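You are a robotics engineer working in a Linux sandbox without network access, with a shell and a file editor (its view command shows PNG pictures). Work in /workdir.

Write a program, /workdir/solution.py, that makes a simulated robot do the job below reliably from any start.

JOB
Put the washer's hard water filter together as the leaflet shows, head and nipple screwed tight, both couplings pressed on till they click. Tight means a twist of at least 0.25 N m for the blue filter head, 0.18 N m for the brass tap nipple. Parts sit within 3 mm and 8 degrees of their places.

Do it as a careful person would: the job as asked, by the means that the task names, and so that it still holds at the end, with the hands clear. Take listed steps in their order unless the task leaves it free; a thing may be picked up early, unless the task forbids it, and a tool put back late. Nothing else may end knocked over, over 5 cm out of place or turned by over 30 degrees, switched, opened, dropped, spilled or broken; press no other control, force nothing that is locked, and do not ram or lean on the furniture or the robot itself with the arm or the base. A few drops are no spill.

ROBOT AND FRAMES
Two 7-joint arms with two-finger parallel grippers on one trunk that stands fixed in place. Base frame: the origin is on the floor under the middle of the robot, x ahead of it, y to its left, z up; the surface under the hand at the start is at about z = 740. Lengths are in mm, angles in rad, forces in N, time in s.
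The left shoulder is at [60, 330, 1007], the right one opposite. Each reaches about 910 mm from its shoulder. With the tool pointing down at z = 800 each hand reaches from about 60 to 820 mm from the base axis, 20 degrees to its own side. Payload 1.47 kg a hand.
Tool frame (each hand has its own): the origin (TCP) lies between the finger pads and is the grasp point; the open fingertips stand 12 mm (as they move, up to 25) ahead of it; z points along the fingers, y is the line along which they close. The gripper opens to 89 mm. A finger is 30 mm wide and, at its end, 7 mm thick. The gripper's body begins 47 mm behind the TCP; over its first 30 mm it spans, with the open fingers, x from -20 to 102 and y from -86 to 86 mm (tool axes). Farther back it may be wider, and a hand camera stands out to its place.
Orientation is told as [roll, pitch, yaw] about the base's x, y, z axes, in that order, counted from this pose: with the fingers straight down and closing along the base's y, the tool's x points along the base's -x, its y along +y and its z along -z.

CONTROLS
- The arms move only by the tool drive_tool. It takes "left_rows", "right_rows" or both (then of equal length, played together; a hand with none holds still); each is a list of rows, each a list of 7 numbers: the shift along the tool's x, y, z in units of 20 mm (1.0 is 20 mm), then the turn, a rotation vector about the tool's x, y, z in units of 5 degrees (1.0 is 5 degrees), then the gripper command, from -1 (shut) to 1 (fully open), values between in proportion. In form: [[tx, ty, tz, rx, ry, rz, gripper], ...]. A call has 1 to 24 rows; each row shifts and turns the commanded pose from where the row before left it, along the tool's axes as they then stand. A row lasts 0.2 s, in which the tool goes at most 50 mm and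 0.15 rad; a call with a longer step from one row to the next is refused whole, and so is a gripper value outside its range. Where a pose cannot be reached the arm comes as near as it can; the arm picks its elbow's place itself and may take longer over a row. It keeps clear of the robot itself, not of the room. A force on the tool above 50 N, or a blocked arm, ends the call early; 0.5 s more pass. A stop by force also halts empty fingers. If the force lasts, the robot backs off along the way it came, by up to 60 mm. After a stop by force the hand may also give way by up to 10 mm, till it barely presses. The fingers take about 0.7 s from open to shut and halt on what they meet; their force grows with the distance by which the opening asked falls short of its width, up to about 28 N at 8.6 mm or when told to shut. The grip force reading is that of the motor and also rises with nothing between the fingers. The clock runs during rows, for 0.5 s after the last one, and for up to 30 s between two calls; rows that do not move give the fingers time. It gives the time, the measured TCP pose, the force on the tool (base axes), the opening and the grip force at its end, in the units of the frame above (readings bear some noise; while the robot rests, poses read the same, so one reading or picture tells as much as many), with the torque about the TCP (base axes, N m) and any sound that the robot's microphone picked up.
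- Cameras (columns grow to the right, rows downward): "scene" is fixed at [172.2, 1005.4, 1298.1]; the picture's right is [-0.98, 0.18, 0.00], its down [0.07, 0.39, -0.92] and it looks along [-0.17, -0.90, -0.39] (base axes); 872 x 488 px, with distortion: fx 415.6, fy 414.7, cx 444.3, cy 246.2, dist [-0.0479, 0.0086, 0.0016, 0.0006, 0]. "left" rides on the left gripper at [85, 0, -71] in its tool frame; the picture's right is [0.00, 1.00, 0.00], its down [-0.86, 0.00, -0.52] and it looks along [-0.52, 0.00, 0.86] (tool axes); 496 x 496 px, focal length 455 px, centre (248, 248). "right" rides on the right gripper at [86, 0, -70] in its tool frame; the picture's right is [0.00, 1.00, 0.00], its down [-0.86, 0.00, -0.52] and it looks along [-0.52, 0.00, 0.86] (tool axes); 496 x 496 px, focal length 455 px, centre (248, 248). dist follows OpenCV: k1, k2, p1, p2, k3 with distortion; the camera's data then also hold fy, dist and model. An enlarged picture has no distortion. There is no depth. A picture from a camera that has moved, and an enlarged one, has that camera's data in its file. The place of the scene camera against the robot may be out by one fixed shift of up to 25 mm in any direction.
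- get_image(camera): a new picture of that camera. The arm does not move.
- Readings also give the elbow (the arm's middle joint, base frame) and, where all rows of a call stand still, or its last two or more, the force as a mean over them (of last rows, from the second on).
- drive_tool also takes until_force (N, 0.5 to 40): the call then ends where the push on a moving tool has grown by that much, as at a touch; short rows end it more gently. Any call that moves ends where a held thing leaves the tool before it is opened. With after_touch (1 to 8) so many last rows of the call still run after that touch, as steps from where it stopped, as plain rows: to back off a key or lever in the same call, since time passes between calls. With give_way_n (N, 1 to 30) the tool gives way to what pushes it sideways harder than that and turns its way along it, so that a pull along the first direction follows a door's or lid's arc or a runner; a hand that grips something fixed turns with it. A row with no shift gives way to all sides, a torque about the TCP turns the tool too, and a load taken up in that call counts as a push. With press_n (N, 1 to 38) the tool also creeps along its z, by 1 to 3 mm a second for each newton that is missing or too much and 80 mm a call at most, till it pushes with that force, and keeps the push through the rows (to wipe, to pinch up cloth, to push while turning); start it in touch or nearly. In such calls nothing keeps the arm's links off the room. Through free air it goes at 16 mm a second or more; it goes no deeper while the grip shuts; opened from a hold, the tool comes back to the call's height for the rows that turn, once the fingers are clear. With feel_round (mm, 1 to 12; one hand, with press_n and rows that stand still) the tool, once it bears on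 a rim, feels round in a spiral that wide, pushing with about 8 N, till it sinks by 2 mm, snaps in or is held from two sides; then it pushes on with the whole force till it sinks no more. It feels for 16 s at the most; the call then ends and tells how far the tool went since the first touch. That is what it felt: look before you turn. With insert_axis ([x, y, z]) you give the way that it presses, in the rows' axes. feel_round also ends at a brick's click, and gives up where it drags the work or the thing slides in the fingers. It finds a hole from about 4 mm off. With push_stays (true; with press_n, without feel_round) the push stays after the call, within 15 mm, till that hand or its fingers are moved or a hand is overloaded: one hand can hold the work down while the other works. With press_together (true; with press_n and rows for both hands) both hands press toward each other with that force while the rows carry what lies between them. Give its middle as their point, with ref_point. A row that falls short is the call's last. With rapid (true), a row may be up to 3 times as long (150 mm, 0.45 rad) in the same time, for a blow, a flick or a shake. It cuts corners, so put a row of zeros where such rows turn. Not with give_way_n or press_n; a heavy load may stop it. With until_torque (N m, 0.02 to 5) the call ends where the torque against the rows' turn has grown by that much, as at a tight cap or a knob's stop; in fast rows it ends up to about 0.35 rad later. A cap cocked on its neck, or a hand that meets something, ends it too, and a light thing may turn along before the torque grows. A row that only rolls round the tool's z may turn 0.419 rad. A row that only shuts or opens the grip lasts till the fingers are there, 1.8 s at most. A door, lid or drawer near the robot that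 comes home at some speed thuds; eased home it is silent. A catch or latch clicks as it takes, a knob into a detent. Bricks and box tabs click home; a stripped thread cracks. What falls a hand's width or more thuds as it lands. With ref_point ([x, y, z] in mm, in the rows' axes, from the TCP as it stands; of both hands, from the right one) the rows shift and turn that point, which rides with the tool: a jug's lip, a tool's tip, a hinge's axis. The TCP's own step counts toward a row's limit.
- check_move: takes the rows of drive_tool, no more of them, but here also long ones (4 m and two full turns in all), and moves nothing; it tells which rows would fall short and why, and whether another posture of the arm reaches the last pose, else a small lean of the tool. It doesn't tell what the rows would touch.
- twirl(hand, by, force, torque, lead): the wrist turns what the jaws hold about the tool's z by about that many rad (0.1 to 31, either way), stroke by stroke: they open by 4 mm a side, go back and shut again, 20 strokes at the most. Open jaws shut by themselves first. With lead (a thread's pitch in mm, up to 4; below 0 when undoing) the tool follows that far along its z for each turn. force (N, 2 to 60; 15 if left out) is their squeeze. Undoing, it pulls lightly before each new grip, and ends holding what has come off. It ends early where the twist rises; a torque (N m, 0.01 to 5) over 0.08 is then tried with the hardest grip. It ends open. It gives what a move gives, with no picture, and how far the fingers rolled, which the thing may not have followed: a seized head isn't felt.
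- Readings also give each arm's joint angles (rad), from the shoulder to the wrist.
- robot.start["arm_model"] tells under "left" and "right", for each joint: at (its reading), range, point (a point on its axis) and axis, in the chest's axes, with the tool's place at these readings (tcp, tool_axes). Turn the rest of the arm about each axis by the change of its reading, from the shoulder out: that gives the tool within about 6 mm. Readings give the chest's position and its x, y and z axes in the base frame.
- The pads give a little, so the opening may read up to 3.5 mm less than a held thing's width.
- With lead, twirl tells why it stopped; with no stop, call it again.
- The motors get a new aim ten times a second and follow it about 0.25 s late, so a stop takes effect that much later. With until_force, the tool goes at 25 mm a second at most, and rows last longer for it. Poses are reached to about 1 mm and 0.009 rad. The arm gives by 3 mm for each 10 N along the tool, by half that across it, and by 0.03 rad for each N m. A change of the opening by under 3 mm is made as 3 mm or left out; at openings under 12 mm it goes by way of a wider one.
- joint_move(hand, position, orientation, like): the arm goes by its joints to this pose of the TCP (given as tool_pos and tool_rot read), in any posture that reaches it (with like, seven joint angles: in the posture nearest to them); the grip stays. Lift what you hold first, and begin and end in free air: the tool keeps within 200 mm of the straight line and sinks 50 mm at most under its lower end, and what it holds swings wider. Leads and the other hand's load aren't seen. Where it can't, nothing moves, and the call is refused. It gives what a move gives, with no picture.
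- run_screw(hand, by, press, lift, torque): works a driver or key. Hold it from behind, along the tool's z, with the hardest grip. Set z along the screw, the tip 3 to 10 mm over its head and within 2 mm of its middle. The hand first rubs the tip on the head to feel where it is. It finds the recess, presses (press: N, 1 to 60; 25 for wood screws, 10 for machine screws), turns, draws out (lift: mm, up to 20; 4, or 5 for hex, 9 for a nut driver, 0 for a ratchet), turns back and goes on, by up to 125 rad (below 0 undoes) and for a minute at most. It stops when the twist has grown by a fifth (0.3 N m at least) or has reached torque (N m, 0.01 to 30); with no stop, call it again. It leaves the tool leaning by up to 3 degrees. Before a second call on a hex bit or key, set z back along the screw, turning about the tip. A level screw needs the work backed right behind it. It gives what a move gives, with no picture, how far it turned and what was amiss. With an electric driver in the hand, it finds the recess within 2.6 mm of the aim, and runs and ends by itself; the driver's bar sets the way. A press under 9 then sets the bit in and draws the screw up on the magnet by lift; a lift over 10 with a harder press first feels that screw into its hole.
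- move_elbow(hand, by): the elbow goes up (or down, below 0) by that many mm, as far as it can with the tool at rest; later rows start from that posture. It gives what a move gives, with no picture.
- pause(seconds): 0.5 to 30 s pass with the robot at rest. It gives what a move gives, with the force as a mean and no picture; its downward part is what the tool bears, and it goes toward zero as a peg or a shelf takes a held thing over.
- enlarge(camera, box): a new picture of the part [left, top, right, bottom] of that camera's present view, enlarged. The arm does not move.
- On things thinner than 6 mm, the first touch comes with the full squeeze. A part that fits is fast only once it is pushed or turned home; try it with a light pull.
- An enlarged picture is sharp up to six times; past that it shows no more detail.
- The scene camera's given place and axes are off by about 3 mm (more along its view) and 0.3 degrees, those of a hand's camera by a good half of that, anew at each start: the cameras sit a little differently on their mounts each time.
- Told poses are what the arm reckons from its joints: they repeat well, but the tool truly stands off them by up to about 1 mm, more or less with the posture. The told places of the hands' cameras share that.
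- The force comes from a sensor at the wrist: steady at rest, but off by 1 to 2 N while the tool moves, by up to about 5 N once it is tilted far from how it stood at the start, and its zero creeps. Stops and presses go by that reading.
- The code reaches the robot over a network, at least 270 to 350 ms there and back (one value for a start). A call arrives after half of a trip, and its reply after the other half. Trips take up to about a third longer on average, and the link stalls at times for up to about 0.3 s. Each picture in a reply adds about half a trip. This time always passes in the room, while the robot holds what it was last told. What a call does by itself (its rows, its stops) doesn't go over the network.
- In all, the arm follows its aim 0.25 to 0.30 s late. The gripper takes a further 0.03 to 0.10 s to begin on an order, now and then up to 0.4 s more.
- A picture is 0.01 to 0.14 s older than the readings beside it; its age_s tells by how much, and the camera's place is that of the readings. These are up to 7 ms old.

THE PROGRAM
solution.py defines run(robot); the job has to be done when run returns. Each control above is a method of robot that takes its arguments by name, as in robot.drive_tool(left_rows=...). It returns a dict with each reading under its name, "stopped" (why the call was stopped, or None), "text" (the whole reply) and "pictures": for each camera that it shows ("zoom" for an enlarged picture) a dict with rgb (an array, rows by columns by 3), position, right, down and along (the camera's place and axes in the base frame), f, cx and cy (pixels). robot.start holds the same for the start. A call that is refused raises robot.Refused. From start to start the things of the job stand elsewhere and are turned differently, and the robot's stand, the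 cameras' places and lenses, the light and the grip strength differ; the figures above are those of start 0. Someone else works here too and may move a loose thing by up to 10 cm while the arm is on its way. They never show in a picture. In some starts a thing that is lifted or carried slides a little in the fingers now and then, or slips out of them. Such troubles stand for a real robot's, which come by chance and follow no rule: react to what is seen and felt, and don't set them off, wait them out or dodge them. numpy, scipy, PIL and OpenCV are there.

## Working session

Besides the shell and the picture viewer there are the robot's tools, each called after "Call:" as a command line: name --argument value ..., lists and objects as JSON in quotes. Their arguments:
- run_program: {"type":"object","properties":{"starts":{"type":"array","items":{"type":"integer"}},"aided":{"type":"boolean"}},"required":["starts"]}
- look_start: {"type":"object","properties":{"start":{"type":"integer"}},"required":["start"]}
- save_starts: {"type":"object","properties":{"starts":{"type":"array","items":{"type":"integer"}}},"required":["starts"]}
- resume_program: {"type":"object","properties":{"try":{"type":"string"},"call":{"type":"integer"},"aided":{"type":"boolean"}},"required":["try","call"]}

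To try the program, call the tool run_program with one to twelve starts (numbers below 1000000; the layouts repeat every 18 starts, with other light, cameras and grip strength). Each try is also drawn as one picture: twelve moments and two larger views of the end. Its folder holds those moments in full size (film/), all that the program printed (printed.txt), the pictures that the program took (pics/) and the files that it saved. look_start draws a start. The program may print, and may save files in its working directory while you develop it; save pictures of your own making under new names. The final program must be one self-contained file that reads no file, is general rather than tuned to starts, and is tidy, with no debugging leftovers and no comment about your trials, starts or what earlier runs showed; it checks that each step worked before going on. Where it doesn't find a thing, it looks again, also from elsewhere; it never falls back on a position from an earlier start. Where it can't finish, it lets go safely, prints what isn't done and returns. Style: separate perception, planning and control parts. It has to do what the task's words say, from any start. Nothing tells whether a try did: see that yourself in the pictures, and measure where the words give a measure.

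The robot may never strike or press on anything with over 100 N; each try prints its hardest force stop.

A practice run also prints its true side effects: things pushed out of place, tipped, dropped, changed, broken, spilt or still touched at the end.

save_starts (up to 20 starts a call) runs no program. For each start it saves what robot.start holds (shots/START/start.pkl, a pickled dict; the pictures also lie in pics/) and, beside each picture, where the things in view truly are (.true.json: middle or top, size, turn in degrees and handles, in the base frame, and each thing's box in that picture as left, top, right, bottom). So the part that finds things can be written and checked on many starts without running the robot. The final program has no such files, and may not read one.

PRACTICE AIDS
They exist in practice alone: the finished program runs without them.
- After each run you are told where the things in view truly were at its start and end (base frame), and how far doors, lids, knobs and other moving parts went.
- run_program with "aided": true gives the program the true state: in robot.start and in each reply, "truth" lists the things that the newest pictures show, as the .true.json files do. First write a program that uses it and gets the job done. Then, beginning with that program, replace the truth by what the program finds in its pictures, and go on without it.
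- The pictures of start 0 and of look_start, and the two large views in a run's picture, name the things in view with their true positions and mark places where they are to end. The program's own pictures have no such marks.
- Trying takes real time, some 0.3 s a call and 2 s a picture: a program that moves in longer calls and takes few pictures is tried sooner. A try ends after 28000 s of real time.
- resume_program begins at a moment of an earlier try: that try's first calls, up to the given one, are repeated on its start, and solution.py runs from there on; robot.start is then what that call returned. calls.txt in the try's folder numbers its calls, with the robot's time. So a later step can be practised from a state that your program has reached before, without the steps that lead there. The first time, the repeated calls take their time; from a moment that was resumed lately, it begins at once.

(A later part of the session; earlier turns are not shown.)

```bash
cd /workdir; ls; wc -l src/*; ls dev; ls runs 2>/dev/null | tail -5
```

```text
bak
dev
pics
runs
shots
solution.py
src
start0
   129 src/0_head.py
   286 src/1_parts.py
   511 src/2_perception.py
   581 src/3_planning.py
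   629 src/4_control.py
   163 src/5_job.py
  2299 total
ab.py
base.py
base2.py
build.sh
calib.py
capsized.py
ck.py
col.py
fake.py
geo0.py
layouts.py
lg.sh
mk.py
mont.py
moved.py
pt.py
resume.sh
rooms.pkl
sheet.py
show.py
solid0.py
stats.py
t1.py
t2.py
trace.py
tri.py
tri.sh
051_start279
051_start280
051_start281
051_start282
051_start283
```

```bash
cd /workdir; cat src/0_head.py src/1_parts.py
```

```text
"""Put the washer's hard water filter together, in the order of its leaflet.

Sections: geometry, the parts, perception, planning, control, the job.
Lengths are in mm and angles in rad; places are in the base frame unless said otherwise.
"""
from collections import Counter
from contextlib import suppress
from dataclasses import dataclass, field, replace
from functools import cached_property, lru_cache
from itertools import cycle, islice, product
from operator import attrgetter

import cv2
import numpy as np
from scipy import ndimage
from scipy.optimize import least_squares
from scipy.spatial.transform import Rotation

# =====================================================================================
# Geometry
# =====================================================================================

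TABLE = 740.0
UP = np.array([0.0, 0.0, 1.0])
TOOL_DOWN = np.diag([-1.0, 1.0, -1.0])
DEG = np.pi / 180
HEADINGS = np.arange(0, 360, 15) * DEG


class Trouble(Exception):
    """Something did not go as planned; the step may be tried again."""


class NoWay(Trouble):
    """The planner finds no way to do it."""


class Hidden(Trouble):
    """What marks a seat does not show in the picture."""


class Replan(Trouble):
    """A close look showed a thing otherwise than it was planned for."""


def unit(v):
    v = np.asarray(v, float)
    return v / np.maximum(np.linalg.norm(v, axis=-1, keepdims=True), 1e-12)


def level(heading):
    """The level unit vector with this heading."""
    return np.array([np.cos(heading), np.sin(heading), 0.0])


def heading_of(v):
    return float(np.arctan2(v[1], v[0]))


def wrap(angle):
    return (angle + np.pi) % (2 * np.pi) - np.pi


def at_height(point, z):
    return np.array([point[0], point[1], z], float)


def level_distance(a, b):
    return float(np.hypot(a[0] - b[0], a[1] - b[1]))


def turn(rotation_vector):
    return Rotation.from_rotvec(rotation_vector).as_matrix()


def turn_between(start, end):
    """The rotation vector, in base axes, that takes one orientation to another."""
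    return Rotation.from_matrix(end @ start.T).as_rotvec()


def angle_between(a, b):
    return float(np.arccos(np.clip(unit(a) @ unit(b), -1, 1)))


@dataclass(frozen=True)
class Pose:
    """A place and an orientation, whose columns are the x, y and z axes."""

    p: np.ndarray
    R: np.ndarray

    def __matmul__(self, other):
        return Pose(self.p + self.R @ other.p, self.R @ other.R)

    def inverse(self):
        return Pose(-self.R.T @ self.p, self.R.T)

    def apply(self, points):
        return self.p + np.asarray(points, float) @ self.R.T

    def shifted(self, by):
        return Pose(self.p + by, self.R)

    def rolled(self, angle):
        return Pose(self.p, self.R @ turn(angle * UP))

    @property
    def z(self):
        return self.R[:, 2]


def tilted(heading, tilt=0.0):
    """The orientation whose z axis leans by `tilt` from the vertical toward `heading`."""
    return turn(heading * UP) @ turn([0.0, tilt, 0.0])


def tool_axes(heading, lean=0.0, side=0.0):
    """A tool that points down with its camera toward `heading`.

    With `lean` the hand leans toward its camera, with `side` toward one of its fingers.
    """
    return tilted(heading, lean) @ turn([np.pi + side, 0.0, 0.0])


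def finger_reach(opening):
    """How far the fingertips stand ahead of the TCP; they swing on parallel links."""
    return np.sqrt(55.0 ** 2 - (np.asarray(opening) / 2 - 9.04) ** 2) - 30.04


# =====================================================================================
# The parts
# =====================================================================================

PAINTS = ("blue", "green", "red", "orange", "brass", "yellow", "white", "steel", "grey", "black", "wood")
BLUE, GREEN, RED, ORANGE, BRASS, YELLOW, WHITE, STEEL, GREY, BLACK, WOOD = range(len(PAINTS))
ANY = -1


@dataclass
class Features:
    """What a shape shows to an eye: points on edges, on painted faces and just outside it."""

    edges: np.ndarray
    tangents: np.ndarray
    faces: np.ndarray
    paints: np.ndarray
    fringe: np.ndarray

    def moved(self, pose):
        return Features(pose.apply(self.edges), self.tangents @ pose.R.T,
                        pose.apply(self.faces), self.paints, pose.apply(self.fringe))

    def kept(self, test):
        edge, face = test(self.edges), test(self.faces)
        return Features(self.edges[edge], self.tangents[edge], self.faces[face], self.paints[face],
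                        self.fringe[test(self.fringe)])

    @staticmethod
    def joined(pieces):
        return Features(*(np.concatenate(arrays) for arrays in zip(*(vars(p).values() for p in pieces))))


class Solid:
    """A solid of revolution about z.

    Its outline is a loop of (radius, height, paint): outward along the bottom, up the outside
    and back. The paint is that of the face which starts at that corner.
    """

    GRID = 0.1
    STEPS = np.concatenate([np.arange(0.5, 4, 0.5), np.arange(4, 64, 1.2)])

    def __init__(self, *outline):
        self.corners = np.array([corner[:2] for corner in outline], float)
        self.paints = np.array([corner[2] for corner in outline])
        self.sides = np.roll(self.corners, -1, 0) - self.corners
        self.normals = unit(self.sides[:, ::-1] * [1, -1])
        self.radius, self.height = self.corners.max(0)
        self.belly = self.corners[self.corners[:, 0] == self.radius, 1].mean()  # the height at which it is widest
        self.filled = np.zeros((int(self.height / self.GRID) + 20, int(self.radius / self.GRID) + 20), np.uint8)
        cv2.fillPoly(self.filled, [np.round((self.corners + [0, 1]) / self.GRID).astype(np.int32)], 1)
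        self.filled = cv2.erode(self.filled, np.ones((3, 3), np.uint8))

    def contains(self, points):
        rows = np.clip((points[..., 2] + 1) / self.GRID + 0.5, 0, self.filled.shape[0] - 1)
        columns = np.minimum(np.hypot(points[..., 0], points[..., 1]) / self.GRID + 0.5, self.filled.shape[1] - 1)
        return self.filled[rows.astype(int), columns.astype(int)] > 0

    def hides(self, points, eye, steps=STEPS):
        """Which points lie behind the solid; all in its own frame."""
        return self.contains(points[:, None] + unit(eye - points)[:, None] * steps[:, None]).any(1)

    def depth_below(self, axis):
        """How far the solid reaches below its origin when its axis points this way."""
        return float(np.max(self.corners[:, 0] * np.hypot(axis[0], axis[1]) - self.corners[:, 1] * axis[2]))

    def features(self, pose, eye):
        sight = eye - pose.p
        across = unit(np.cross(pose.z, sight + 1e-6))
        facing = Pose(pose.p, np.column_stack([np.cross(across, pose.z), across, pose.z]))
        bearing = round(angle_between(sight, pose.z) / (2 * DEG))
        return self._seen_from(bearing, round(8 * np.log(np.linalg.norm(sight)))).moved(facing)

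    @lru_cache(maxsize=4000)
    def _seen_from(self, bearing, remoteness):
        eye = np.exp(remoteness / 8) * np.array([np.sin(2 * DEG * bearing) + 1e-6, 0, np.cos(2 * DEG * bearing)])
        edges, tangents = self._edges(eye)
        faces, paints = self._faces(eye)
        middle = UP * self.height / 2
        outward = unit(np.cross(tangents, eye - edges))
        outward *= np.sign(np.sum(outward * (edges - middle), 1))[:, None]
        fringe = (edges + 3 * outward)[::2]
        fringe = fringe[~self.hides(fringe, eye, np.arange(-60, 60, 1.0))]
        return Features(edges, tangents, faces, paints, fringe).kept(lambda points: ~self.hides(points, eye))

    def _facing(self, side, radius, height, angles, eye):
        return self.normals[side, 0] * (eye[0] * np.cos(angles) - radius) + self.normals[side, 1] * (eye[2] - height)

    @staticmethod
    def around(radius, height, angles):
        return np.stack(np.broadcast_arrays(radius * np.cos(angles), radius * np.sin(angles), height), -1)

    def _edges(self, eye, spacing=1.3):
        points, tangents = [], []
        for i, (radius, height) in enumerate(self.corners):
            if radius > 1:
                angles = np.linspace(0, 2 * np.pi, int(2 * np.pi * radius / spacing), endpoint=False)
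                before, after = (self._facing(side, radius, height, angles, eye) > 0 for side in (i - 1, i))
                sharp = self.normals[i - 1] @ self.normals[i] < 0.8 or self.paints[i - 1] != self.paints[i]
                angles = angles[(before ^ after) | (before & after & sharp)]
                points.append(self.around(radius, height, angles))
                tangents.append(self.around(1.0, 0.0, angles + np.pi / 2))
            (outward, upward), length = self.normals[i], np.linalg.norm(self.sides[i])
            if outward > 0.1 and length > 1.5:
                cosine = (outward * radius - upward * (eye[2] - height)) / (outward * eye[0])
                for angle in (np.arccos(cosine), -np.arccos(cosine)) if abs(cosine) < 1 else ():
                    along = self.corners[i] + np.arange(spacing / 2, length, spacing)[:, None] * unit(self.sides[i])
                    points.append(self.around(along[:, 0], along[:, 1], angle))
                    tangents.append(self.around(*unit(self.sides[i]), np.full(len(along), angle)))
        return np.concatenate(points), np.concatenate(tangents)

    def _faces(self, eye, count=900):
        areas = (self.corners[:, 0] + self.sides[:, 0] / 2) * np.linalg.norm(self.sides, axis=1)
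        chance = np.random.default_rng(0)
        side = chance.choice(len(areas), count, p=areas / areas.sum())
        radius, height = (self.corners[side] + chance.uniform(0.1, 0.9, (count, 1)) * self.sides[side]).T
        angles = chance.uniform(0, 2 * np.pi, count)
        seen = self._facing(side, radius, height, angles, eye) > chance.random(count) * np.linalg.norm(eye)
        seen &= self.paints[side] != ANY
        return self.around(radius, height, angles)[seen], self.paints[side][seen]


def bossed_disc(paint):
    return Solid((5.6, 0, paint), (19, 0, paint), (19, 2.8, paint), (9, 2.8, paint), (9, 12, paint), (5.6, 12, ANY))


def cartridge(height, paint, side):
    return Solid((6.2, 0, paint), (18.5, 0, side), (18.5, height, paint), (6.2, height, ANY),
                 (5.5, height - 1, ANY), (5.5, 1, ANY))


def coupling(collar, body):
    return Solid((7.6, 0, collar), (13.2, 0, collar), (13.2, 17, collar), (11.1, 17, body), (11.1, 27, body),
                 (6.3, 31, body), (6.6, 36, body), (5.9, 46, body), (4, 46, ANY), (4, 18, ANY), (7.6, 18, ANY))


@dataclass(frozen=True, eq=False)
class Part:
    """A part of the filter. Its origin is the middle of its bottom face, as it is to be fitted."""

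    name: str
    shape: Solid
    key_paint: int
    width: float = 0.0  # between the fingers when it is taken upright
    tips: float = 0.0  # height of the fingertips over its origin in that grip
    girth: float = 0.0  # between the fingers when it is taken lying
    lies_at: tuple = ()  # tilts at which it can rest on its side
    lands_at: tuple = ()  # tilts at which it can rest on its top, as after a fall
    reversible: bool = False


STRAINER = Part("steel strainer", bossed_disc(STEEL), STEEL, 18.0, 5.5, 38.0, (), (np.pi,))
WHITE_CARTRIDGE = Part("white cartridge", cartridge(36, WHITE, STEEL), WHITE, 37.0, 22.0, 37.0, (90 * DEG,), (), True)
DIVIDER = Part("green divider", bossed_disc(GREEN), GREEN, 18.0, 5.5, 38.0, (), (np.pi,))
ORANGE_CARTRIDGE = Part("orange cartridge", cartridge(26, ORANGE, ORANGE), ORANGE, 37.0, 13.0, 37.0, (90 * DEG,), (), True)
RING = Part("sealing ring", Solid((23.8, 0, BLACK), (27.5, 0, BLACK), (27.5, 5, BLACK), (23.8, 5, BLACK)),
            BLACK, 9.0, -0.5, reversible=True)
HEAD = Part("filter head", Solid((23.5, 0, BLUE), (27.5, 0, BLUE), (27.5, 18.4, BLUE), (25.8, 20, BLUE),
                                 (14.6, 20, BLUE), (14.6, 31, BLUE), (11.2, 31, BLUE), (10.5, 30, BLUE),
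                                 (10.5, 20, ANY), (0, 20, ANY), (0, 14, ANY), (23.5, 14, BLUE)),
            BLUE, 55.0, 4.0, 55.0, (), (132 * DEG, np.pi))
WASHER = Part("screen washer", Solid((0, 0, RED), (9.9, 0, RED), (9.9, 2.9, RED), (5.7, 2.9, ANY), (5.7, 11, ANY),
                                     (4.6, 13, ANY), (2.5, 14, ANY), (0, 14, ANY)),
              RED, 11.4, 5.5, 19.8, (112 * DEG,))
NIPPLE = Part("tap nipple", Solid((4, 0, BRASS), (9.9, 0, BRASS), (9.9, 11, BRASS), (14, 11, BRASS),
                                  (14, 21.6, BRASS), (7, 21.6, BRASS), (7, 36.8, BRASS), (5.8, 38, BRASS),
                                  (4, 38, ANY)),
              BRASS, 28.0, 12.0, 28.0, (92 * DEG, 114 * DEG, 70 * DEG))
YELLOW_COUPLING = Part("yellow coupling", coupling(YELLOW, STEEL), YELLOW, 22.2, 18.5, 26.4, (100 * DEG,))
GREY_COUPLING = Part("grey coupling", coupling(GREY, GREY), GREY, 22.2, 18.5, 26.4, (100 * DEG,))

REST_HEIGHT, REST_RADIUS = 13.0, 36.0
RING_BORE, NECK_RADIUS = 23.8, 23.0
RING_WALL = 23.4  # from the ring's middle to the middle of a grip on its wall
BASE_HEIGHT, BASE_HALF_WIDTH, BASE_BACK, BASE_FRONT = 12.0, 29.0, -34.0, 74.0
SPIGOT_PLACE, SPIGOT_TOP = 56.0, 28.0
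FLANGE_HEIGHT, ROD_HEIGHT, NECK_TOP, PORT_TOP = 83.0, 98.8, 102.0, 122.0
SPIGOT = Part("spigot", Solid((0, 0, ANY), (7, 0, BLUE), (7, 14.8, BLUE), (5.8, 16, BLUE), (3.8, 16, BLACK), (0, 16, ANY)), WOOD)
FLANGE = Part("flange", Solid((23, 0, BLUE), (27.5, 0, BLUE), (27.5, 3, BLUE), (23, 3, ANY)), BLUE)
ROD = Part("rod", Solid((0, 0, ANY), (5, 0, ANY), (5, 1, WHITE), (3.2, 3, WHITE), (0, 3, ANY)), WHITE)
TUBE = Solid((0, 0, ANY), (23, 0, ANY), (23, 72, ANY), (0, 72, ANY))


class BowlShape:
    """The bowl: its origin is under the tube's axis and its x axis points to the spigot."""

    radius, height = 27.5, NECK_TOP

    def __init__(self):
        angles = np.linspace(0, np.pi / 2, 14)
        corners = [(BASE_FRONT, 1, 20.0), (BASE_BACK, 1, 14.0), (BASE_BACK, -1, 14.0), (BASE_FRONT, -1, 20.0)]
        loop = np.concatenate([
            np.array([x - np.sign(x) * r, y * (BASE_HALF_WIDTH - r), 0]) + Solid.around(r, 0.0, angles + i * np.pi / 2)
            for i, (x, y, r) in enumerate(corners)])
        loop = np.vstack([loop, loop[:1]])
        lengths = np.concatenate([[0], np.cumsum(np.linalg.norm(np.diff(loop, axis=0), axis=1))])
        self.rim = np.column_stack([np.interp(np.arange(0, lengths[-1], 1.6), lengths, c) for c in loop.T])
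        self.along = unit(np.roll(self.rim, -1, 0) - np.roll(self.rim, 1, 0))
        self.deck = np.array([(x, y, BASE_HEIGHT) for x in np.arange(-26, 66, 5.0) for y in np.arange(-22.5, 23, 5)])

    def features(self, pose, eye):
        eye = pose.inverse().apply(eye)
        outward = np.cross(self.along, UP)
        near = np.sum(outward * (eye - self.rim), 1) > 0
        outline = self.rim + np.where(near, 0.5, BASE_HEIGHT - 0.5)[:, None] * UP
        base = Features(outline, self.along, self.deck, np.full(len(self.deck), BLUE), (outline + 4 * outward)[::2])
        foot = UP * BASE_HEIGHT
        spigot = SPIGOT.shape.features(Pose(foot + [SPIGOT_PLACE, 0, 0], np.eye(3)), eye)
        low = Features.joined([base, replace(spigot, fringe=spigot.fringe[:0])])
        low = low.kept(lambda points: ~TUBE.hides(points - foot, eye - foot, np.arange(0, 150, 3.0)))
        flange = FLANGE.shape.features(Pose(UP * FLANGE_HEIGHT, np.eye(3)), eye)
        return Features.joined([low, replace(flange, fringe=flange.fringe[:0])]).moved(pose)


BOWL = Part("filter bowl", BowlShape(), BLUE, 55.0, 74.0)


@dataclass(frozen=True)
class Step:
    """A step of the leaflet. The heights are those of the part's origin over the table."""

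    part: Part
    mouth: float  # where it meets the rim of its seat
    lodged: float  # how far the hand can lower it without force
    home: float
    pitch: float = 0.0  # of its thread
    twist: float = 0.0  # N m to tighten it with
    clicks: bool = False

    @property
    def drops_in(self):
        """Whether the part falls into a hollow when it is let go."""
        return not (self.pitch or self.clicks or self.part is RING)


LEAFLET = (
    Step(STRAINER, NECK_TOP, NECK_TOP - STRAINER.tips, 12.0),
    Step(WHITE_CARTRIDGE, NECK_TOP, NECK_TOP - WHITE_CARTRIDGE.tips, 24.0),
    Step(DIVIDER, NECK_TOP, NECK_TOP - DIVIDER.tips, 60.0),
    Step(ORANGE_CARTRIDGE, NECK_TOP, NECK_TOP - ORANGE_CARTRIDGE.tips, 72.0),
    Step(RING, NECK_TOP, NECK_TOP - RING.tips, 86.0),
    Step(HEAD, NECK_TOP, 100.0, 91.0, pitch=3.0, twist=0.45),
    Step(WASHER, PORT_TOP, PORT_TOP - WASHER.tips, 110.5),
    Step(NIPPLE, PORT_TOP, 120.0, 113.0, pitch=1.8, twist=0.3),
    Step(YELLOW_COUPLING, 151.0, 146.0, 135.0, clicks=True),
    Step(GREY_COUPLING, SPIGOT_TOP, 23.0, 12.0, clicks=True),
)


@dataclass(frozen=True)
class Thing:
    """A part where it is believed to be; `match` tells how well a picture bore that out."""

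    part: Part
    pose: Pose
    match: float = 0.0

    @property
    def middle(self):
        return self.pose.p + self.pose.z * self.part.shape.height / 2

    @property
    def tilt(self):
        return angle_between(self.pose.z, UP)

    @property
    def upright(self):
        return self.tilt < 30 * DEG

    @property
    def capsized(self):
        return self.tilt > 125 * DEG

    @property
    def raised(self):
        """Whether a ring lies on its rest, not on the table."""
        return self.pose.p[2] > TABLE + REST_HEIGHT / 2

    @property
    def heading(self):
        """Where the top of a thing on the table leans to, or where the bowl's spigot is."""
        return heading_of(np.cross(self.pose.R[:, 1], UP))
```

```bash
cd /workdir; cat src/3_planning.py
```

```text
# =====================================================================================
# Planning
# =====================================================================================

LEANS = np.array([0, -6, 6, -12, 12, -18, 18]) * DEG
FINGER_HALF_WIDTH = 15.0
STANDOFF = 75.0  # how far back along its fingers a hand waits before it closes in
HOVER = 62.0  # how far over its seat a held part waits
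HOLD_OPENING = 78.0
CROSSING_HEIGHTS = (835, 875, 925, 985, 1050)
ARMS_APART = 20.0
ARM_GAP_WORTH = 4.0  # the elbow is always near the wall, so a small gap there counts as much as a wide one at the hand
MIDFIELD = np.array([470.0, -100.0, TABLE])


class Arm:
    """The kinematics of one arm, for many poses at once, with its elbow up."""

    WRIST_REACH = 641.0
    FREE = [0, 1, 3, 4, 5]

    def __init__(self, model, chest):
        self.at, self.limits = np.array(model["at"]), np.array(model["range"])
        self.points, self.axes = chest.apply(model["point"]), unit(model["axis"]) @ chest.R.T
        self.tool = chest @ Pose(np.array(model["tcp"]), Rotation.from_matrix(np.transpose(model["tool_axes"])).as_matrix())
        self.shoulder = self.points[0]
        self.side = np.sign(self.shoulder[1])  # 1 for the left arm, -1 for the right
        place, heading = ((260, 530, 1080), -50) if self.side > 0 else ((280, -365, 1080), 80)
        self.parking = Pose(np.array(place, float), tool_axes(heading * DEG))
        self.parked = self.solve([self.parking])[0]

    def forward(self, angles):
        """The tool's places and axes, and a point on each joint's axis with that axis."""
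        count = len(angles)
        turns = turn((self.axes * (angles - self.at)[..., None]).reshape(-1, 3)).reshape(count, 7, 3, 3)
        rotation, shift = np.tile(np.eye(3), (count, 1, 1)), np.zeros((count, 3))
        points, axes = np.empty((count, 7, 3)), np.empty((count, 7, 3))
        for i in range(7):
            points[:, i], axes[:, i] = rotation @ self.points[i] + shift, rotation @ self.axes[i]
            rotation = rotation @ turns[:, i]
            shift = points[:, i] - rotation @ self.points[i]
        return shift + rotation @ self.tool.p, rotation @ self.tool.R, points, axes

    def balls(self, angles):
        """Centres and radii of balls that contain the arm, whose forearm bulges outward; the last three contain its hand."""
        places, frames, points, axes = self.forward(angles)
        elbow, wrist = points[:, 3], points[:, 5]
        back = -axes[:, 4] * np.sign(np.sum(axes[:, 4] * (wrist - elbow), 1, keepdims=True))
        elbow_out, wrist_out = self.side * axes[:, 3], self.side * axes[:, 5]
        balls = [(self.shoulder + k * (elbow - self.shoulder), 60) for k in (0.25, 0.5, 0.75, 1.0)]
        balls += [(elbow + 72 * elbow_out, 66), (wrist + 272 * back + 60 * elbow_out, 55)]
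        balls += [(wrist + k * back, 50) for k in (270, 210, 150)]
        balls += [(wrist + 70 * back + 50 * wrist_out, 40), (wrist + 50 * wrist_out, 48), (wrist, 58)]
        balls += [(places + frames @ point, radius) for *point, radius in (
            (0, 0, -300, 52), (0, 0, -247, 52), (0, 0, -208, 42), (0, 0, -170, 42), (0, 0, -100, 62), (0, 0, -30, 62), (85, 0, -85, 35))]
        centres, radii = zip(*balls)
        return np.stack(centres, 1), np.array(radii, float)

    def solve(self, poses):
        """Joint angles for the poses, and how awkward each posture is (inf where there is none)."""
        places, goals = np.array([pose.p for pose in poses]), np.array([pose.R for pose in poses])
        outward = places - 247 * goals[..., 2] - self.shoulder
        angles = np.tile([0.0, 0.2, 0.0, 1.7, 0.0, 1.2, 0.0], (len(poses), 1))
        angles[:, 0] = self.axes[0, 2] * np.arctan2(outward[:, 1], outward[:, 0])
        for _ in range(18):
            tips, frames, points, axes = self.forward(angles)
            error = np.hstack([(places - tips) / 300, goals[..., 2] - frames[..., 2]])
            slopes = np.concatenate([np.cross(axes, tips[:, None] - points) / 300,
                                     np.cross(axes, frames[:, None, :, 2])], 2)[:, self.FREE]
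            step = np.linalg.solve(slopes @ slopes.transpose(0, 2, 1) + 1e-3 * np.eye(5), slopes @ error[..., None])[..., 0]
            angles[:, self.FREE] += step * 0.5 / np.maximum(np.abs(step).max(1, keepdims=True), 0.5)
        tips, frames, points, _ = self.forward(angles)
        across = np.einsum("nij,ni->nj", frames, goals[..., 0])
        angles[:, 6] = wrap(np.sign(self.axes[6] @ self.tool.z) * np.arctan2(across[:, 1], across[:, 0]))
        spare = np.minimum(angles - self.limits[:, 0], self.limits[:, 1] - angles).min(1)
        stretch = np.linalg.norm(points[:, 5] - self.shoulder, axis=1)
        cost = (2 * ramp(spare, 0.5, 0.1) + 3 * ramp(stretch, 590, self.WRIST_REACH) + 3 * ramp(stretch, 280, 180)
                + 5 * ramp(angles[:, 5], 0.7, 0.3) + ramp(np.abs(angles[:, 4]), 0.8, 1.8))
        possible = ((np.linalg.norm(places - tips, axis=1) < 2) & (np.linalg.norm(error, axis=1) < 0.02) & (spare > 0.12)
                    & (stretch < self.WRIST_REACH) & (angles[:, 5] > 0.3))
        return angles, np.where(possible, cost, np.inf)


def spread_over(*spans, spacing=17.0):
    """Points on the faces of a box."""
    grids = [np.linspace(low, high, max(2, int(abs(high - low) / spacing) + 2)) for low, high in spans]
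    return [point for point in product(*grids) if any(v in span for v, span in zip(point, spans))]


@lru_cache(maxsize=100)
def hand_points(opening):
    """Points on the fingers, and on the rest of the hand with its camera, in the tool frame."""
    tip, inner = finger_reach(opening), opening / 2
    finger = (spread_over((-15, 15), (inner, inner + 7), (tip, tip - 11))
              + spread_over((-15, 15), (inner + 13, inner + 14), (tip - 11, tip - 37)))
    link = [point for x in (-12, 12) for point in np.linspace((x, inner + 22, tip - 34), (x, 53 + 0.4 * opening, -35 - 0.35 * opening), 4)]
    camera = [(x, y, z) for x, z in ((74, -79), (99, -64), (111, -84), (86, -98), (92, -81), (62, -106), (45, -117))
              for y in (-14, 0, 14)]
    body = (spread_over((-22, 28), (-53, 53), (-45, -100)) + spread_over((-38, 38), (-50, 50), (-110, -180), spacing=25.0)
            + spread_over((-57, -40), (-25, 25), (-80, -118), spacing=25.0))
    mirror = np.array([1, -1, 1])
    return np.vstack([finger, finger * mirror]), np.vstack([link, link * mirror, camera, body])


def outline_points(part):
    """Points on a part's outside, in its own frame."""
    if part is BOWL:
        return np.vstack([part.shape.rim[::8], outline_points(FLANGE) + UP * (NECK_TOP - 3)])
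    return np.concatenate([Solid.around(radius, height, HEADINGS[::2]) for radius, height in part.shape.corners])


def convex_pieces(part):
    """Sets of points whose hulls together hide the part."""
    if part is not BOWL:
        return [outline_points(part)]
    spigot = outline_points(SPIGOT) + [SPIGOT_PLACE, 0.0, BASE_HEIGHT]
    return [spigot] + [np.vstack([loop, loop + UP * top]) for loop, top in ((part.shape.rim, BASE_HEIGHT), (outline_points(FLANGE), PORT_TOP))]


@dataclass
class World:
    """What is believed: the room, the loose things and what has been fitted so far."""

    room: Room = field(default_factory=Room)
    things: dict = field(default_factory=dict)
    fitted: dict = field(default_factory=dict)  # the height of each fitted part's origin
    fast: set = field(default_factory=set)  # the parts that were felt to get tight or heard to click
    last_seen: dict = field(default_factory=dict)
    uneven: list = field(default_factory=list)  # posts round places where nothing more is to be set down
    rest: np.ndarray = None  # where the ring's wooden rest stands
    station: np.ndarray = None  # where the bowl was found to be well placed

    def forget(self, part):
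        self.last_seen[part] = self.things.pop(part).middle

    def shift_bowl(self, by):
        self.things[BOWL] = replace(self.things[BOWL], pose=self.things[BOWL].pose.shifted(at_height(by, 0.0)))

    def seat(self, part, height):
        """The part upright at this height over its place in the filter."""
        bowl = self.things[BOWL].pose
        aside = SPIGOT_PLACE if part in (GREY_COUPLING, SPIGOT) else 0.0
        return Thing(part, bowl @ Pose(np.array([aside, 0.0, height]), np.eye(3)))

    def landmark(self, part=None):
        """What shows best where this part's seat is."""
        if part is GREY_COUPLING:
            return self.seat(SPIGOT, BASE_HEIGHT)
        for top in (NIPPLE, HEAD):
            if top in self.fitted:
                return self.seat(top, self.fitted[top])
        return self.seat(ROD, ROD_HEIGHT)

    def posts_of(self, thing, ignore=()):
        """Upright cylinders (x, y, radius, top) that contain the thing."""
        shape = thing.part.shape
        if thing.part is not BOWL:
            ends = [thing.pose.p + thing.pose.z * shape.height * k for k in (0.25, 0.75)]
            lying = np.hypot(*thing.pose.z[:2])
            top = thing.middle[2] + shape.height / 2 * abs(thing.pose.z[2]) + shape.radius * lying
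            radius = REST_RADIUS if thing.part is RING and thing.raised else shape.radius + 3 * lying
            return [(*end[:2], radius, top) for end in ends]
        spans = [(x, 31.0, BASE_HEIGHT) for x in (-5.0, 20.0, 45.0)] + [(0.0, 28.0, NECK_TOP), (SPIGOT_PLACE, 7.0, SPIGOT_TOP)]
        spans += [(SPIGOT_PLACE * (part is GREY_COUPLING), part.shape.radius, height + part.shape.height)
                  for part, height in self.fitted.items() if part not in ignore]
        return [(*thing.pose.apply([x, 0, 0])[:2], radius, TABLE + top) for x, radius, top in spans]

    def posts(self, ignore=()):
        posts = [post for part, thing in self.things.items() if part not in ignore for post in self.posts_of(thing, ignore)]
        if BOWL not in self.things and BOWL in self.last_seen:
            posts.append((*self.last_seen[BOWL][:2], 130.0, TABLE + 185))
        taking_ring = RING in ignore and RING in self.things and self.things[RING].raised
        if self.rest is not None and not taking_ring:
            posts.append((*self.rest[:2], REST_RADIUS, TABLE + REST_HEIGHT))
        return np.array(posts + self.room.clutter).reshape(-1, 4)

    def room_at(self, places, ignore=()):
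        """How much bare table there is round each place."""
        posts = np.vstack([self.posts(ignore), *self.uneven])
        gaps = np.linalg.norm(places[:, None, :2] - posts[:, :2], axis=2) - posts[:, 2]
        return np.minimum(gaps.min(1, initial=np.inf), self.room.inset(places) - 15)


@dataclass(frozen=True)
class Grasp:
    """Where a hand takes a thing, and how the thing then sits in its tool frame."""

    hand: object
    pose: Pose
    load: Thing
    width: float
    cost: float

    @property
    def opening(self):
        return self.width + {RING: 10.0, BOWL: 24.0}.get(self.load.part, 18.0)


def fingers_at(tips, axes, width):
    """The tool pose that puts the middle of the fingertips here."""
    return Pose(tips - finger_reach(width) * axes[:, 2], axes)


def backed_off(pose, distance=STANDOFF):
    return pose.shifted(-distance * pose.z)


def top_grasps(hand, thing, lean, higher=0.0):
    """Grasps of an upright thing from above, with the hand leaning so far toward its camera."""
    part = thing.part
    upright = thing.pose if part is BOWL else Pose(thing.pose.p, np.eye(3))
    walls = product((RING_WALL, -RING_WALL), (0, 5 * DEG, 10 * DEG)) if part is RING else [(0.0, 0.0)]
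    for (aside, side), heading in product(walls, HEADINGS):
        axes = tool_axes(heading, lean)
        tips = upright.p + UP * (part.tips + higher + 9 * abs(np.sin(lean))) + aside * axes[:, 1]
        load = Thing(part, fingers_at(tips, axes, part.width).inverse() @ upright)
        pose = fingers_at(tips, tool_axes(heading, lean, side * np.sign(aside)), part.width)
        swing = abs(load.pose.R[0, 0]) if part is BOWL else 0.0
        yield Grasp(hand, pose, load, part.width, (0.45 * abs(lean) + 0.5 * side) / DEG + swing)


def rim_grasps(hand, ring):
    """Grasps of the wall of a ring that lies on the rim of the neck; the higher it is there, the better."""
    for heading, aside in product(HEADINGS, (RING_WALL, -RING_WALL)):
        axes = tool_axes(heading)
        outward = aside * axes[:, 1]
        tips = at_height(ring.middle + outward * np.cos(ring.tilt), TABLE + NECK_TOP + 0.8)
        pose = fingers_at(tips, axes, RING.width)
        yield Grasp(hand, pose, Thing(RING, pose.inverse() @ ring.pose), RING.width, 15 * outward @ ring.pose.z)


def side_grasps(hand, thing, leans, side=0.0):
    """Grasps across a lying thing, with the hand leaning toward its top and by `side` round its axis."""
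    part, heading = thing.part, thing.heading
    lying = Pose(thing.pose.p, tilted(heading, thing.tilt))
    for lean, camera_low in product(leans, (False, True)):
        axes = tool_axes(heading, lean) if camera_low else tool_axes(heading + np.pi, -lean)
        half_edge = FINGER_HALF_WIDTH * (level(heading) * np.cos(lean) - UP * np.sin(lean))
        rise = TABLE + 2.0 + 22 * abs(side) + max(-2 * half_edge[2], 0.0) - lying.p[2]
        corner = lying.p + UP * rise + level(heading) * (1.5 - rise * lying.z[2]) / np.sin(thing.tilt)
        load = fingers_at(corner + half_edge, axes, part.girth).inverse() @ lying
        yield Grasp(hand, lying.rolled(side) @ load.inverse(), Thing(part, load), part.girth, 0.4 * abs(side) / DEG)


def corner_grasps(hand, thing, leans):
    """Grasps with the lowest corners of the pads, for a hand that may lean far; a lying thing is taken by its ends."""
    part, ways = thing.part, [(heading, heading) for heading in thing.heading + HEADINGS]
    if thing.upright:
        point, width = thing.pose.p + UP * (part.tips + 4.5), part.width
    elif thing.capsized:
        point, width = thing.pose.apply(UP * part.shape.belly), part.girth
        ways = ways if thing.tilt > 170 * DEG else ways[:1]
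    else:
        point, width = thing.middle, part.shape.height
        ways = [(thing.heading, thing.heading + side * np.pi / 2) for side in (1, -1)]
    for (its_heading, heading), lean, camera_low in product(ways, leans, (False, True)):
        axes = tool_axes(heading, lean) if camera_low else tool_axes(heading + np.pi, -lean)
        pose = fingers_at(point + 4.5 * axes[:, 2] + 10 * np.sign(np.round(axes[2, 0], 2)) * axes[:, 0], axes, width)
        load = pose.inverse() @ Pose(thing.pose.p, tilted(its_heading, thing.tilt))
        yield Grasp(hand, pose, Thing(part, load), width, 0.0 if thing.capsized else 20.0)


def righting_grasps(hand, thing, leans):
    return (corner_grasps if thing.capsized else side_grasps)(hand, thing, np.array(leans) * DEG)


def way_up(thing):
    """The leans at which to take a thing that isn't upright and the tilts at which to let it go, in degrees.

    Let go aslant, a thing rights itself; a disc does so even from its edge. The head takes two turns from its top.
< truncated lines 271-352 >
...lf.rate(hand, standoffs, opening, least, ignore=ignore)
        return costs

    def ranked(self, grasps):
        """Those of the grasps that can be made, the easiest first."""
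        rated = []
        for hand, opening in dict.fromkeys((grasp.hand, grasp.opening) for grasp in grasps):
            own = [grasp for grasp in grasps if grasp.hand is hand and grasp.opening == opening]
            costs = self.rate_landings(hand, [grasp.pose for grasp in own], opening, [own[0].load.part])
            rated += [replace(g, cost=g.cost + c) for g, c in zip(own, costs) if np.isfinite(g.cost + c)]
        return sorted(rated, key=lambda grasp: grasp.cost)

    # Fitting parts

    def seatings(self, hand, step, load, width):
        """Tool poses that hold the load on the rim of its seat, and how awkward each is."""
        mouth, depth = self.world.seat(step.part, step.mouth).pose, step.mouth - (step.home if step.clicks else step.lodged)
        poses = [mouth.rolled(heading) @ load.pose.inverse() for heading in HEADINGS]
        ignore = [step.part] if step.part is GREY_COUPLING else [step.part, BOWL]
        costs = self.rate(hand, [pose.shifted(-depth * UP) for pose in poses], width + 12, ignore=ignore, landing=True)
        costs += 0.3 * self.rate(hand, [pose.shifted(HOVER * UP) for pose in poses], width + 12, ignore=ignore)
        over_all = max(HOVER, 210 - step.mouth) if YELLOW_COUPLING in self.world.fitted else HOVER
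        return poses, costs + 0.5 * hand.arm.solve([pose.shifted(over_all * UP) for pose in poses])[1]

    def grasp_to_fit(self, thing, step):
        """The best grasp of an upright part with which it can also be fitted, or None."""
        grasps = []
        for hand, lean in product(self.hands, (0.0,) if thing.part is RING else LEANS):
            own = list(top_grasps(hand, thing, lean))
            onward = self.seatings(hand, step, own[0].load, thing.part.width)[1].min()
            grasps += [replace(grasp, cost=grasp.cost + onward) for grasp in own if np.isfinite(onward)]
        return next(iter(self.ranked(grasps)), None)

    def grasp_on_seat(self, step, seen):
        """The best grasp of a part on its seat."""
        grasps, costs = [], []
        for hand, lean in product(self.hands, LEANS if step.clicks else (0.0,)):
            own = list(rim_grasps(hand, seen) if step.part is RING else top_grasps(hand, seen, lean))
            ignore = [step.part] if step.part is GREY_COUPLING else [BOWL]
            ratings = self.rate_landings(hand, [grasp.pose for grasp in own], own[0].width + 12, ignore)
            grasps += own
            costs += [grasp.cost + rating for grasp, rating in zip(own, ratings)]
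        return cheapest(grasps, costs, f"take hold of the {step.part.name}")

    def fingertips_at(self, tips, opening, along):
        """A hand and its pose, pointing down, with the middle of its fingertips here and their line nearly this way."""
        poses = [fingers_at(tips, tool_axes(heading), opening) for heading in HEADINGS]
        askew = np.array([10 * abs(pose.R[:, 0] @ along) for pose in poses])
        costs = [self.rate_landings(hand, poses, opening, [BOWL]) + askew for hand in self.hands]
        return cheapest(list(product(self.hands, poses)), np.concatenate(costs), "reach the top of the filter")

    # Moving things about on the table

    def _places(self, spacing):
        places = np.array(list(product(np.arange(300, 680, spacing), np.arange(-420, 200, spacing), [TABLE])))
        return places[self.world.room.inset(places) > 55]

    def free_spots(self, hand, part, near, count):
        """Roomy places on the table that the hand reaches with ease, not too far from here."""
        places = self._places(20.0)
        room = self.world.room_at(places, [part])
        reach = np.linalg.norm((places - hand.arm.shoulder)[:, :2], axis=1)
        costs = (0.06 * np.linalg.norm(places - near, axis=1) + 0.2 * np.maximum(np.abs(reach - 470) - 60, 0)
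                 - np.minimum(room, 90) + 0.4 * np.maximum(170 - self.world.room.inset(places), 0))
        if BOWL in self.world.things:
            costs += 0.5 * np.maximum(190 - np.linalg.norm(places - self.world.things[BOWL].pose.p, axis=1), 0)
        spots = []
        for i in np.argsort(costs):
            if room[i] > part.shape.radius + 20 and len(spots) < count and all(level_distance(places[i], s) > 70 for s in spots):
                spots.append(places[i])
        return spots

    def _landings(self, hand, load, opening, goals_for):
        goals, costs = goals_for(hand)
        poses = [goal.pose @ load.pose.inverse() for goal in goals]
        return goals, (costs + self.rate_landings(hand, poses, opening, [load.part], load) if goals else costs)

    def _best_move(self, grasps, goals_for, what):
        """The best of the grasps for reaching one of the goals, which `goals_for` lists with their costs."""
        goals_for = lru_cache(goals_for)
        costs = [grasp.cost + self._landings(grasp.hand, grasp.load, grasp.opening, goals_for)[1].min(initial=np.inf)
                 for grasp in grasps]
        return cheapest([replace(grasp, cost=cost) for grasp, cost in zip(grasps, costs)], costs, what), goals_for

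    def landing(self, hand, goals_for):
        """The best of the goals for what the hand holds, as it holds it."""
        return cheapest(*self._landings(hand, hand.load, hand.opening + 18, goals_for), f"put the {hand.load.part.name} down")

    def _resting_goals(self, hand, part, near, tilts):
        ways = list(product(enumerate(self.free_spots(hand, part, at_height(near, TABLE), 5)), HEADINGS[::2], tilts))
        return ([resting(part, spot, heading, tilt) for (_, spot), heading, tilt in ways],
                np.array([0.5 * rank + 8 * abs(tilt - tilts[0]) for (rank, _), _, tilt in ways]))

    def stand_up(self, thing):
        """How to take a thing that isn't upright and turn it toward its foot."""
        leans, tilts = way_up(thing)
        grasps = self.ranked([grasp for hand in self.hands for grasp in righting_grasps(hand, thing, leans)])
        best_of_each_lean = {(grasp.hand, round(grasp.pose.R[2, 0], 2)): grasp for grasp in reversed(grasps)}
        return self._best_move(sorted(best_of_each_lean.values(), key=attrgetter("cost"))[:10],
                               lambda hand: self._resting_goals(hand, thing.part, thing.middle, np.array(tilts) * DEG),
                               f"stand the {thing.part.name} up")

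    def shift(self, thing):
        """How to bring a thing, as it rests, to where there is more room to handle it."""
        def goals_for(hand):
            goals, costs = self._resting_goals(hand, thing.part, MIDFIELD, (0.0 if thing.upright else thing.tilt,))
            if goals and not thing.upright:
                onward = [next(righting_grasps(hand, goal, way_up(thing)[0][-2:])) for goal in goals]
                costs = costs + self.rate_landings(hand, [g.pose for g in onward], onward[0].opening, [thing.part])
            return goals, costs

        grasps = self.ranked([grasp for hand in self.hands for grasp in shifting_grasps(hand, thing)])
        return self._best_move(grasps[:4], goals_for, f"shift the {thing.part.name}")

    def prepare(self, thing):
        """How to make a thing fit to be taken: stand it up if need be and if that is easy enough, else shift it."""
        moves, costs = [], []
        for plan, detour in ((self.stand_up, 0.0), (self.shift, 14.0))[thing.upright:]:
            if min(costs, default=np.inf) > detour:
                with suppress(NoWay):
                    moves.append(plan(thing))
                    costs.append(moves[-1][0].cost + detour)
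        return cheapest(moves, costs, f"handle the {thing.part.name}")

    def put_aside(self, hand):
        """Where to set down what the hand holds, if need be in another attitude than it is held in."""
        held = Thing(hand.load.part, hand.pose @ hand.load.pose)
        tilts = list(dict.fromkeys((0.0 if held.upright else held.tilt, 0.0, *held.part.lies_at, *held.part.lands_at)))
        return self.landing(hand, lambda _: self._resting_goals(hand, held.part, held.middle, tilts))

    # The bowl's station

    @staticmethod
    def hold_pose(bowl):
        """Where the left hand pinches the base, leaning in over the spigot."""
        axes = tool_axes(heading_of(bowl.R[:, 0]), 37 * DEG)
        return fingers_at(bowl.apply([55.0, 0.0, 2.0]) - FINGER_HALF_WIDTH * axes[:, 0], axes, 2 * BASE_HALF_WIDTH)

    def rate_stations(self, bowls):
        """How awkward the job would be with the bowl at each of these poses."""
        left = self.hands[0]
        gone = [BOWL] + [step.part for step in LEAFLET[:4]] + [HEAD]
        costs = self.rate_landings(left, [self.hold_pose(bowl) for bowl in bowls], HOLD_OPENING, gone)
        costs += np.array([4 * abs(wrap(heading_of(bowl.R[:, 0]) - 80 * DEG)) ** 2 for bowl in bowls])
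        for hand, height in zip(self.hands, (220.0, 290.0)):
            away = [heading_of(bowl.p - hand.arm.shoulder) for bowl in bowls]
            costs += hand.arm.solve([Pose(bowl.p + height * UP, tool_axes(h)) for bowl, h in zip(bowls, away)])[1]
            costs += [3 * ramp(level_distance(bowl.p, hand.arm.shoulder), 540, 660) for bowl in bowls]
        axis, toe = (self.world.room_at(np.array([bowl.apply([x, 0, 0]) for bowl in bowls]), [BOWL]) for x in (0, 45))
        return np.where(np.minimum(axis, toe) < 42, np.inf, costs + 8 * ramp(axis, 105, 45) ** 2 + 2 * ramp(toe, 70, 40))

    def move_to_station(self, elsewhere=False):
        """How to bring the bowl to where both hands can work on it; None if it is well placed and may stay."""
        bowl = self.world.things[BOWL]
        places = self._places(20.0)
        places = places[(self.world.room_at(places, [BOWL]) > 42) & (places[:, 1] > -220)]
        stations = [Pose(place, tilted(heading * DEG)) for place in places for heading in (55, 75, 95)]
        costs = self.rate_stations([bowl.pose] + stations)
        if elsewhere:
            costs[1:] += [20 * ramp(level_distance(station.p, bowl.pose.p), 170, 100) for station in stations]
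        elif costs[0] < costs.min() + 3:
            return None
        costs = costs[1:] + 0.004 * np.array([level_distance(station.p, bowl.pose.p) for station in stations])
        best = np.argsort(costs)[:25]
        higher = 24.0 if HEAD in self.world.fast else 0.0
        leans = (40, 50) if NIPPLE in self.world.fitted else (0, -8, 8, -25, 25)
        grasps = self.ranked([g for hand, lean in product(self.hands, leans) for g in top_grasps(hand, bowl, lean * DEG, higher)])
        return self._best_move(grasps[:14], lambda _: ([Thing(BOWL, stations[i]) for i in best], costs[best]), "move the bowl")

    def screwing_grip(self, hand, point):
        """The roll of a grip at this point on the filter from which the wrist turns freely both ways."""
        grips = [Pose(point, tool_axes(heading)) for heading in HEADINGS]
        costs = self.rate(hand, grips, 66, ignore=[BOWL]) + 2 * np.abs(hand.arm.solve(grips)[0][:, 6])
        return cheapest(grips, costs, "turn the part")

    # Looking and travelling

    def viewpoint(self, hands, target, distance, slope, heading):
        """A hand and its pose to see the target from this far, as nearly as may be from this side."""
        options, costs = [], []
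        for hand in hands:
            mount = hand.lens.mount
            frames = [tool_axes(heading + offset, np.arccos(-mount.z[0]) - slope) for offset in HEADINGS]
            poses = [Pose(target - axes @ (mount.p + distance * mount.z), axes) for axes in frames]
            options += [(hand, pose) for pose in poses]
            costs += list(self.rate(hand, poses, hand.opening, 20.0) + 6 * np.abs(wrap(HEADINGS)))
        return cheapest(options, costs, "get a view")

    def opposite_views(self, hand, point):
        """Four poses over a point: from two opposite sides, each near and far."""
        rounds = [[Pose(point + UP * height, tool_axes(heading + side)) for side, height in
                   ((0, 110), (0, 35), (np.pi, 35), (np.pi, 110))] for heading in HEADINGS]
        costs = self.rate(hand, sum(rounds, []), hand.opening, 10.0).reshape(-1, 4).sum(1)
        return cheapest(rounds, costs, "look at the bowl from both sides")

    def _leg_is_clear(self, hand, start, end):
        """Whether the straight way between two postures has room, and more of it far from its ends."""
        angles = np.linspace(start, end, 8 + int(12 * np.abs(end - start).max()))
        places, frames = hand.arm.forward(angles)[:2]
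        astray = np.linalg.norm(np.cross(places - places[0], unit(places[-1] - places[0])), axis=1).max()
        if astray > 180 or places[:, 2].min() < min(places[[0, -1], 2]) - 40:
            return False
        gaps = self.clearance(hand, angles, hand.opening, load=hand.load, ignore=[hand.load.part] if hand.load else ())
        sweep = level_distance(places[0], places[-1]) + 100 * np.linalg.norm(turn_between(frames[0], frames[-1]))
        growth = np.linspace(0, 0.1 * sweep, len(gaps))
        return (gaps >= np.minimum(np.minimum(gaps[0] + growth, gaps[-1] + growth[::-1]) - 3, 22)).all()

    def routes(self, hand, goal, height):
        """Clear routes to the goal that cross over at this height or more, the shortest first, as lists of (pose, joint angles)."""
        def above(pose):
            outward = at_height(pose.p - hand.arm.shoulder, 0.0)
            ways = [UP, UP - 0.45 * unit(outward)][:1 + (np.linalg.norm(outward) > 590)]
            return [pose.shifted(way * (z - pose.p[2])) for z in CROSSING_HEIGHTS if z > pose.p[2] + 10 and z >= height for way in ways]

        side = hand.arm.side
        hubs = [Pose(np.array([x, y * side, 1060.0]), tool_axes(heading))
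                for x, y in ((300, 365), (520, 340), (430, 200), (450, 0))
                for heading in (heading_of(hand.pose.R[:, 0]), heading_of(goal.R[:, 0]), -0.3 * side)]
        poses, stages = [hand.pose, goal], []
        for stage, needless in ((above(hand.pose), hand.pose.p[2] + 10 >= height), (hubs, True), (above(goal), goal.p[2] + 10 >= height)):
            stages.append([()] * bool(needless) + [(len(poses) + i,) for i in range(len(stage))])
            poses += stage
        angles, costs = hand.arm.solve(poses)
        angles[0], costs[0] = hand.joints, 0.0
        ways = [(0, *sum(stops, ()), 1) for stops in product(*stages)]
        ways = [way for way in ways if np.isfinite(costs[list(way)]).all()]
        is_clear = lru_cache(None)(lambda start, end: self._leg_is_clear(hand, angles[start], angles[end]))
        for way in sorted(ways, key=lambda way: (0.4 + np.linalg.norm(np.diff(angles[list(way)], axis=0), axis=1)).sum()):
            if is_clear(*way[-2:]) and all(is_clear(*leg) for leg in zip(way, way[1:])):
                yield [(poses[i], angles[i]) for i in way[1:]]
```

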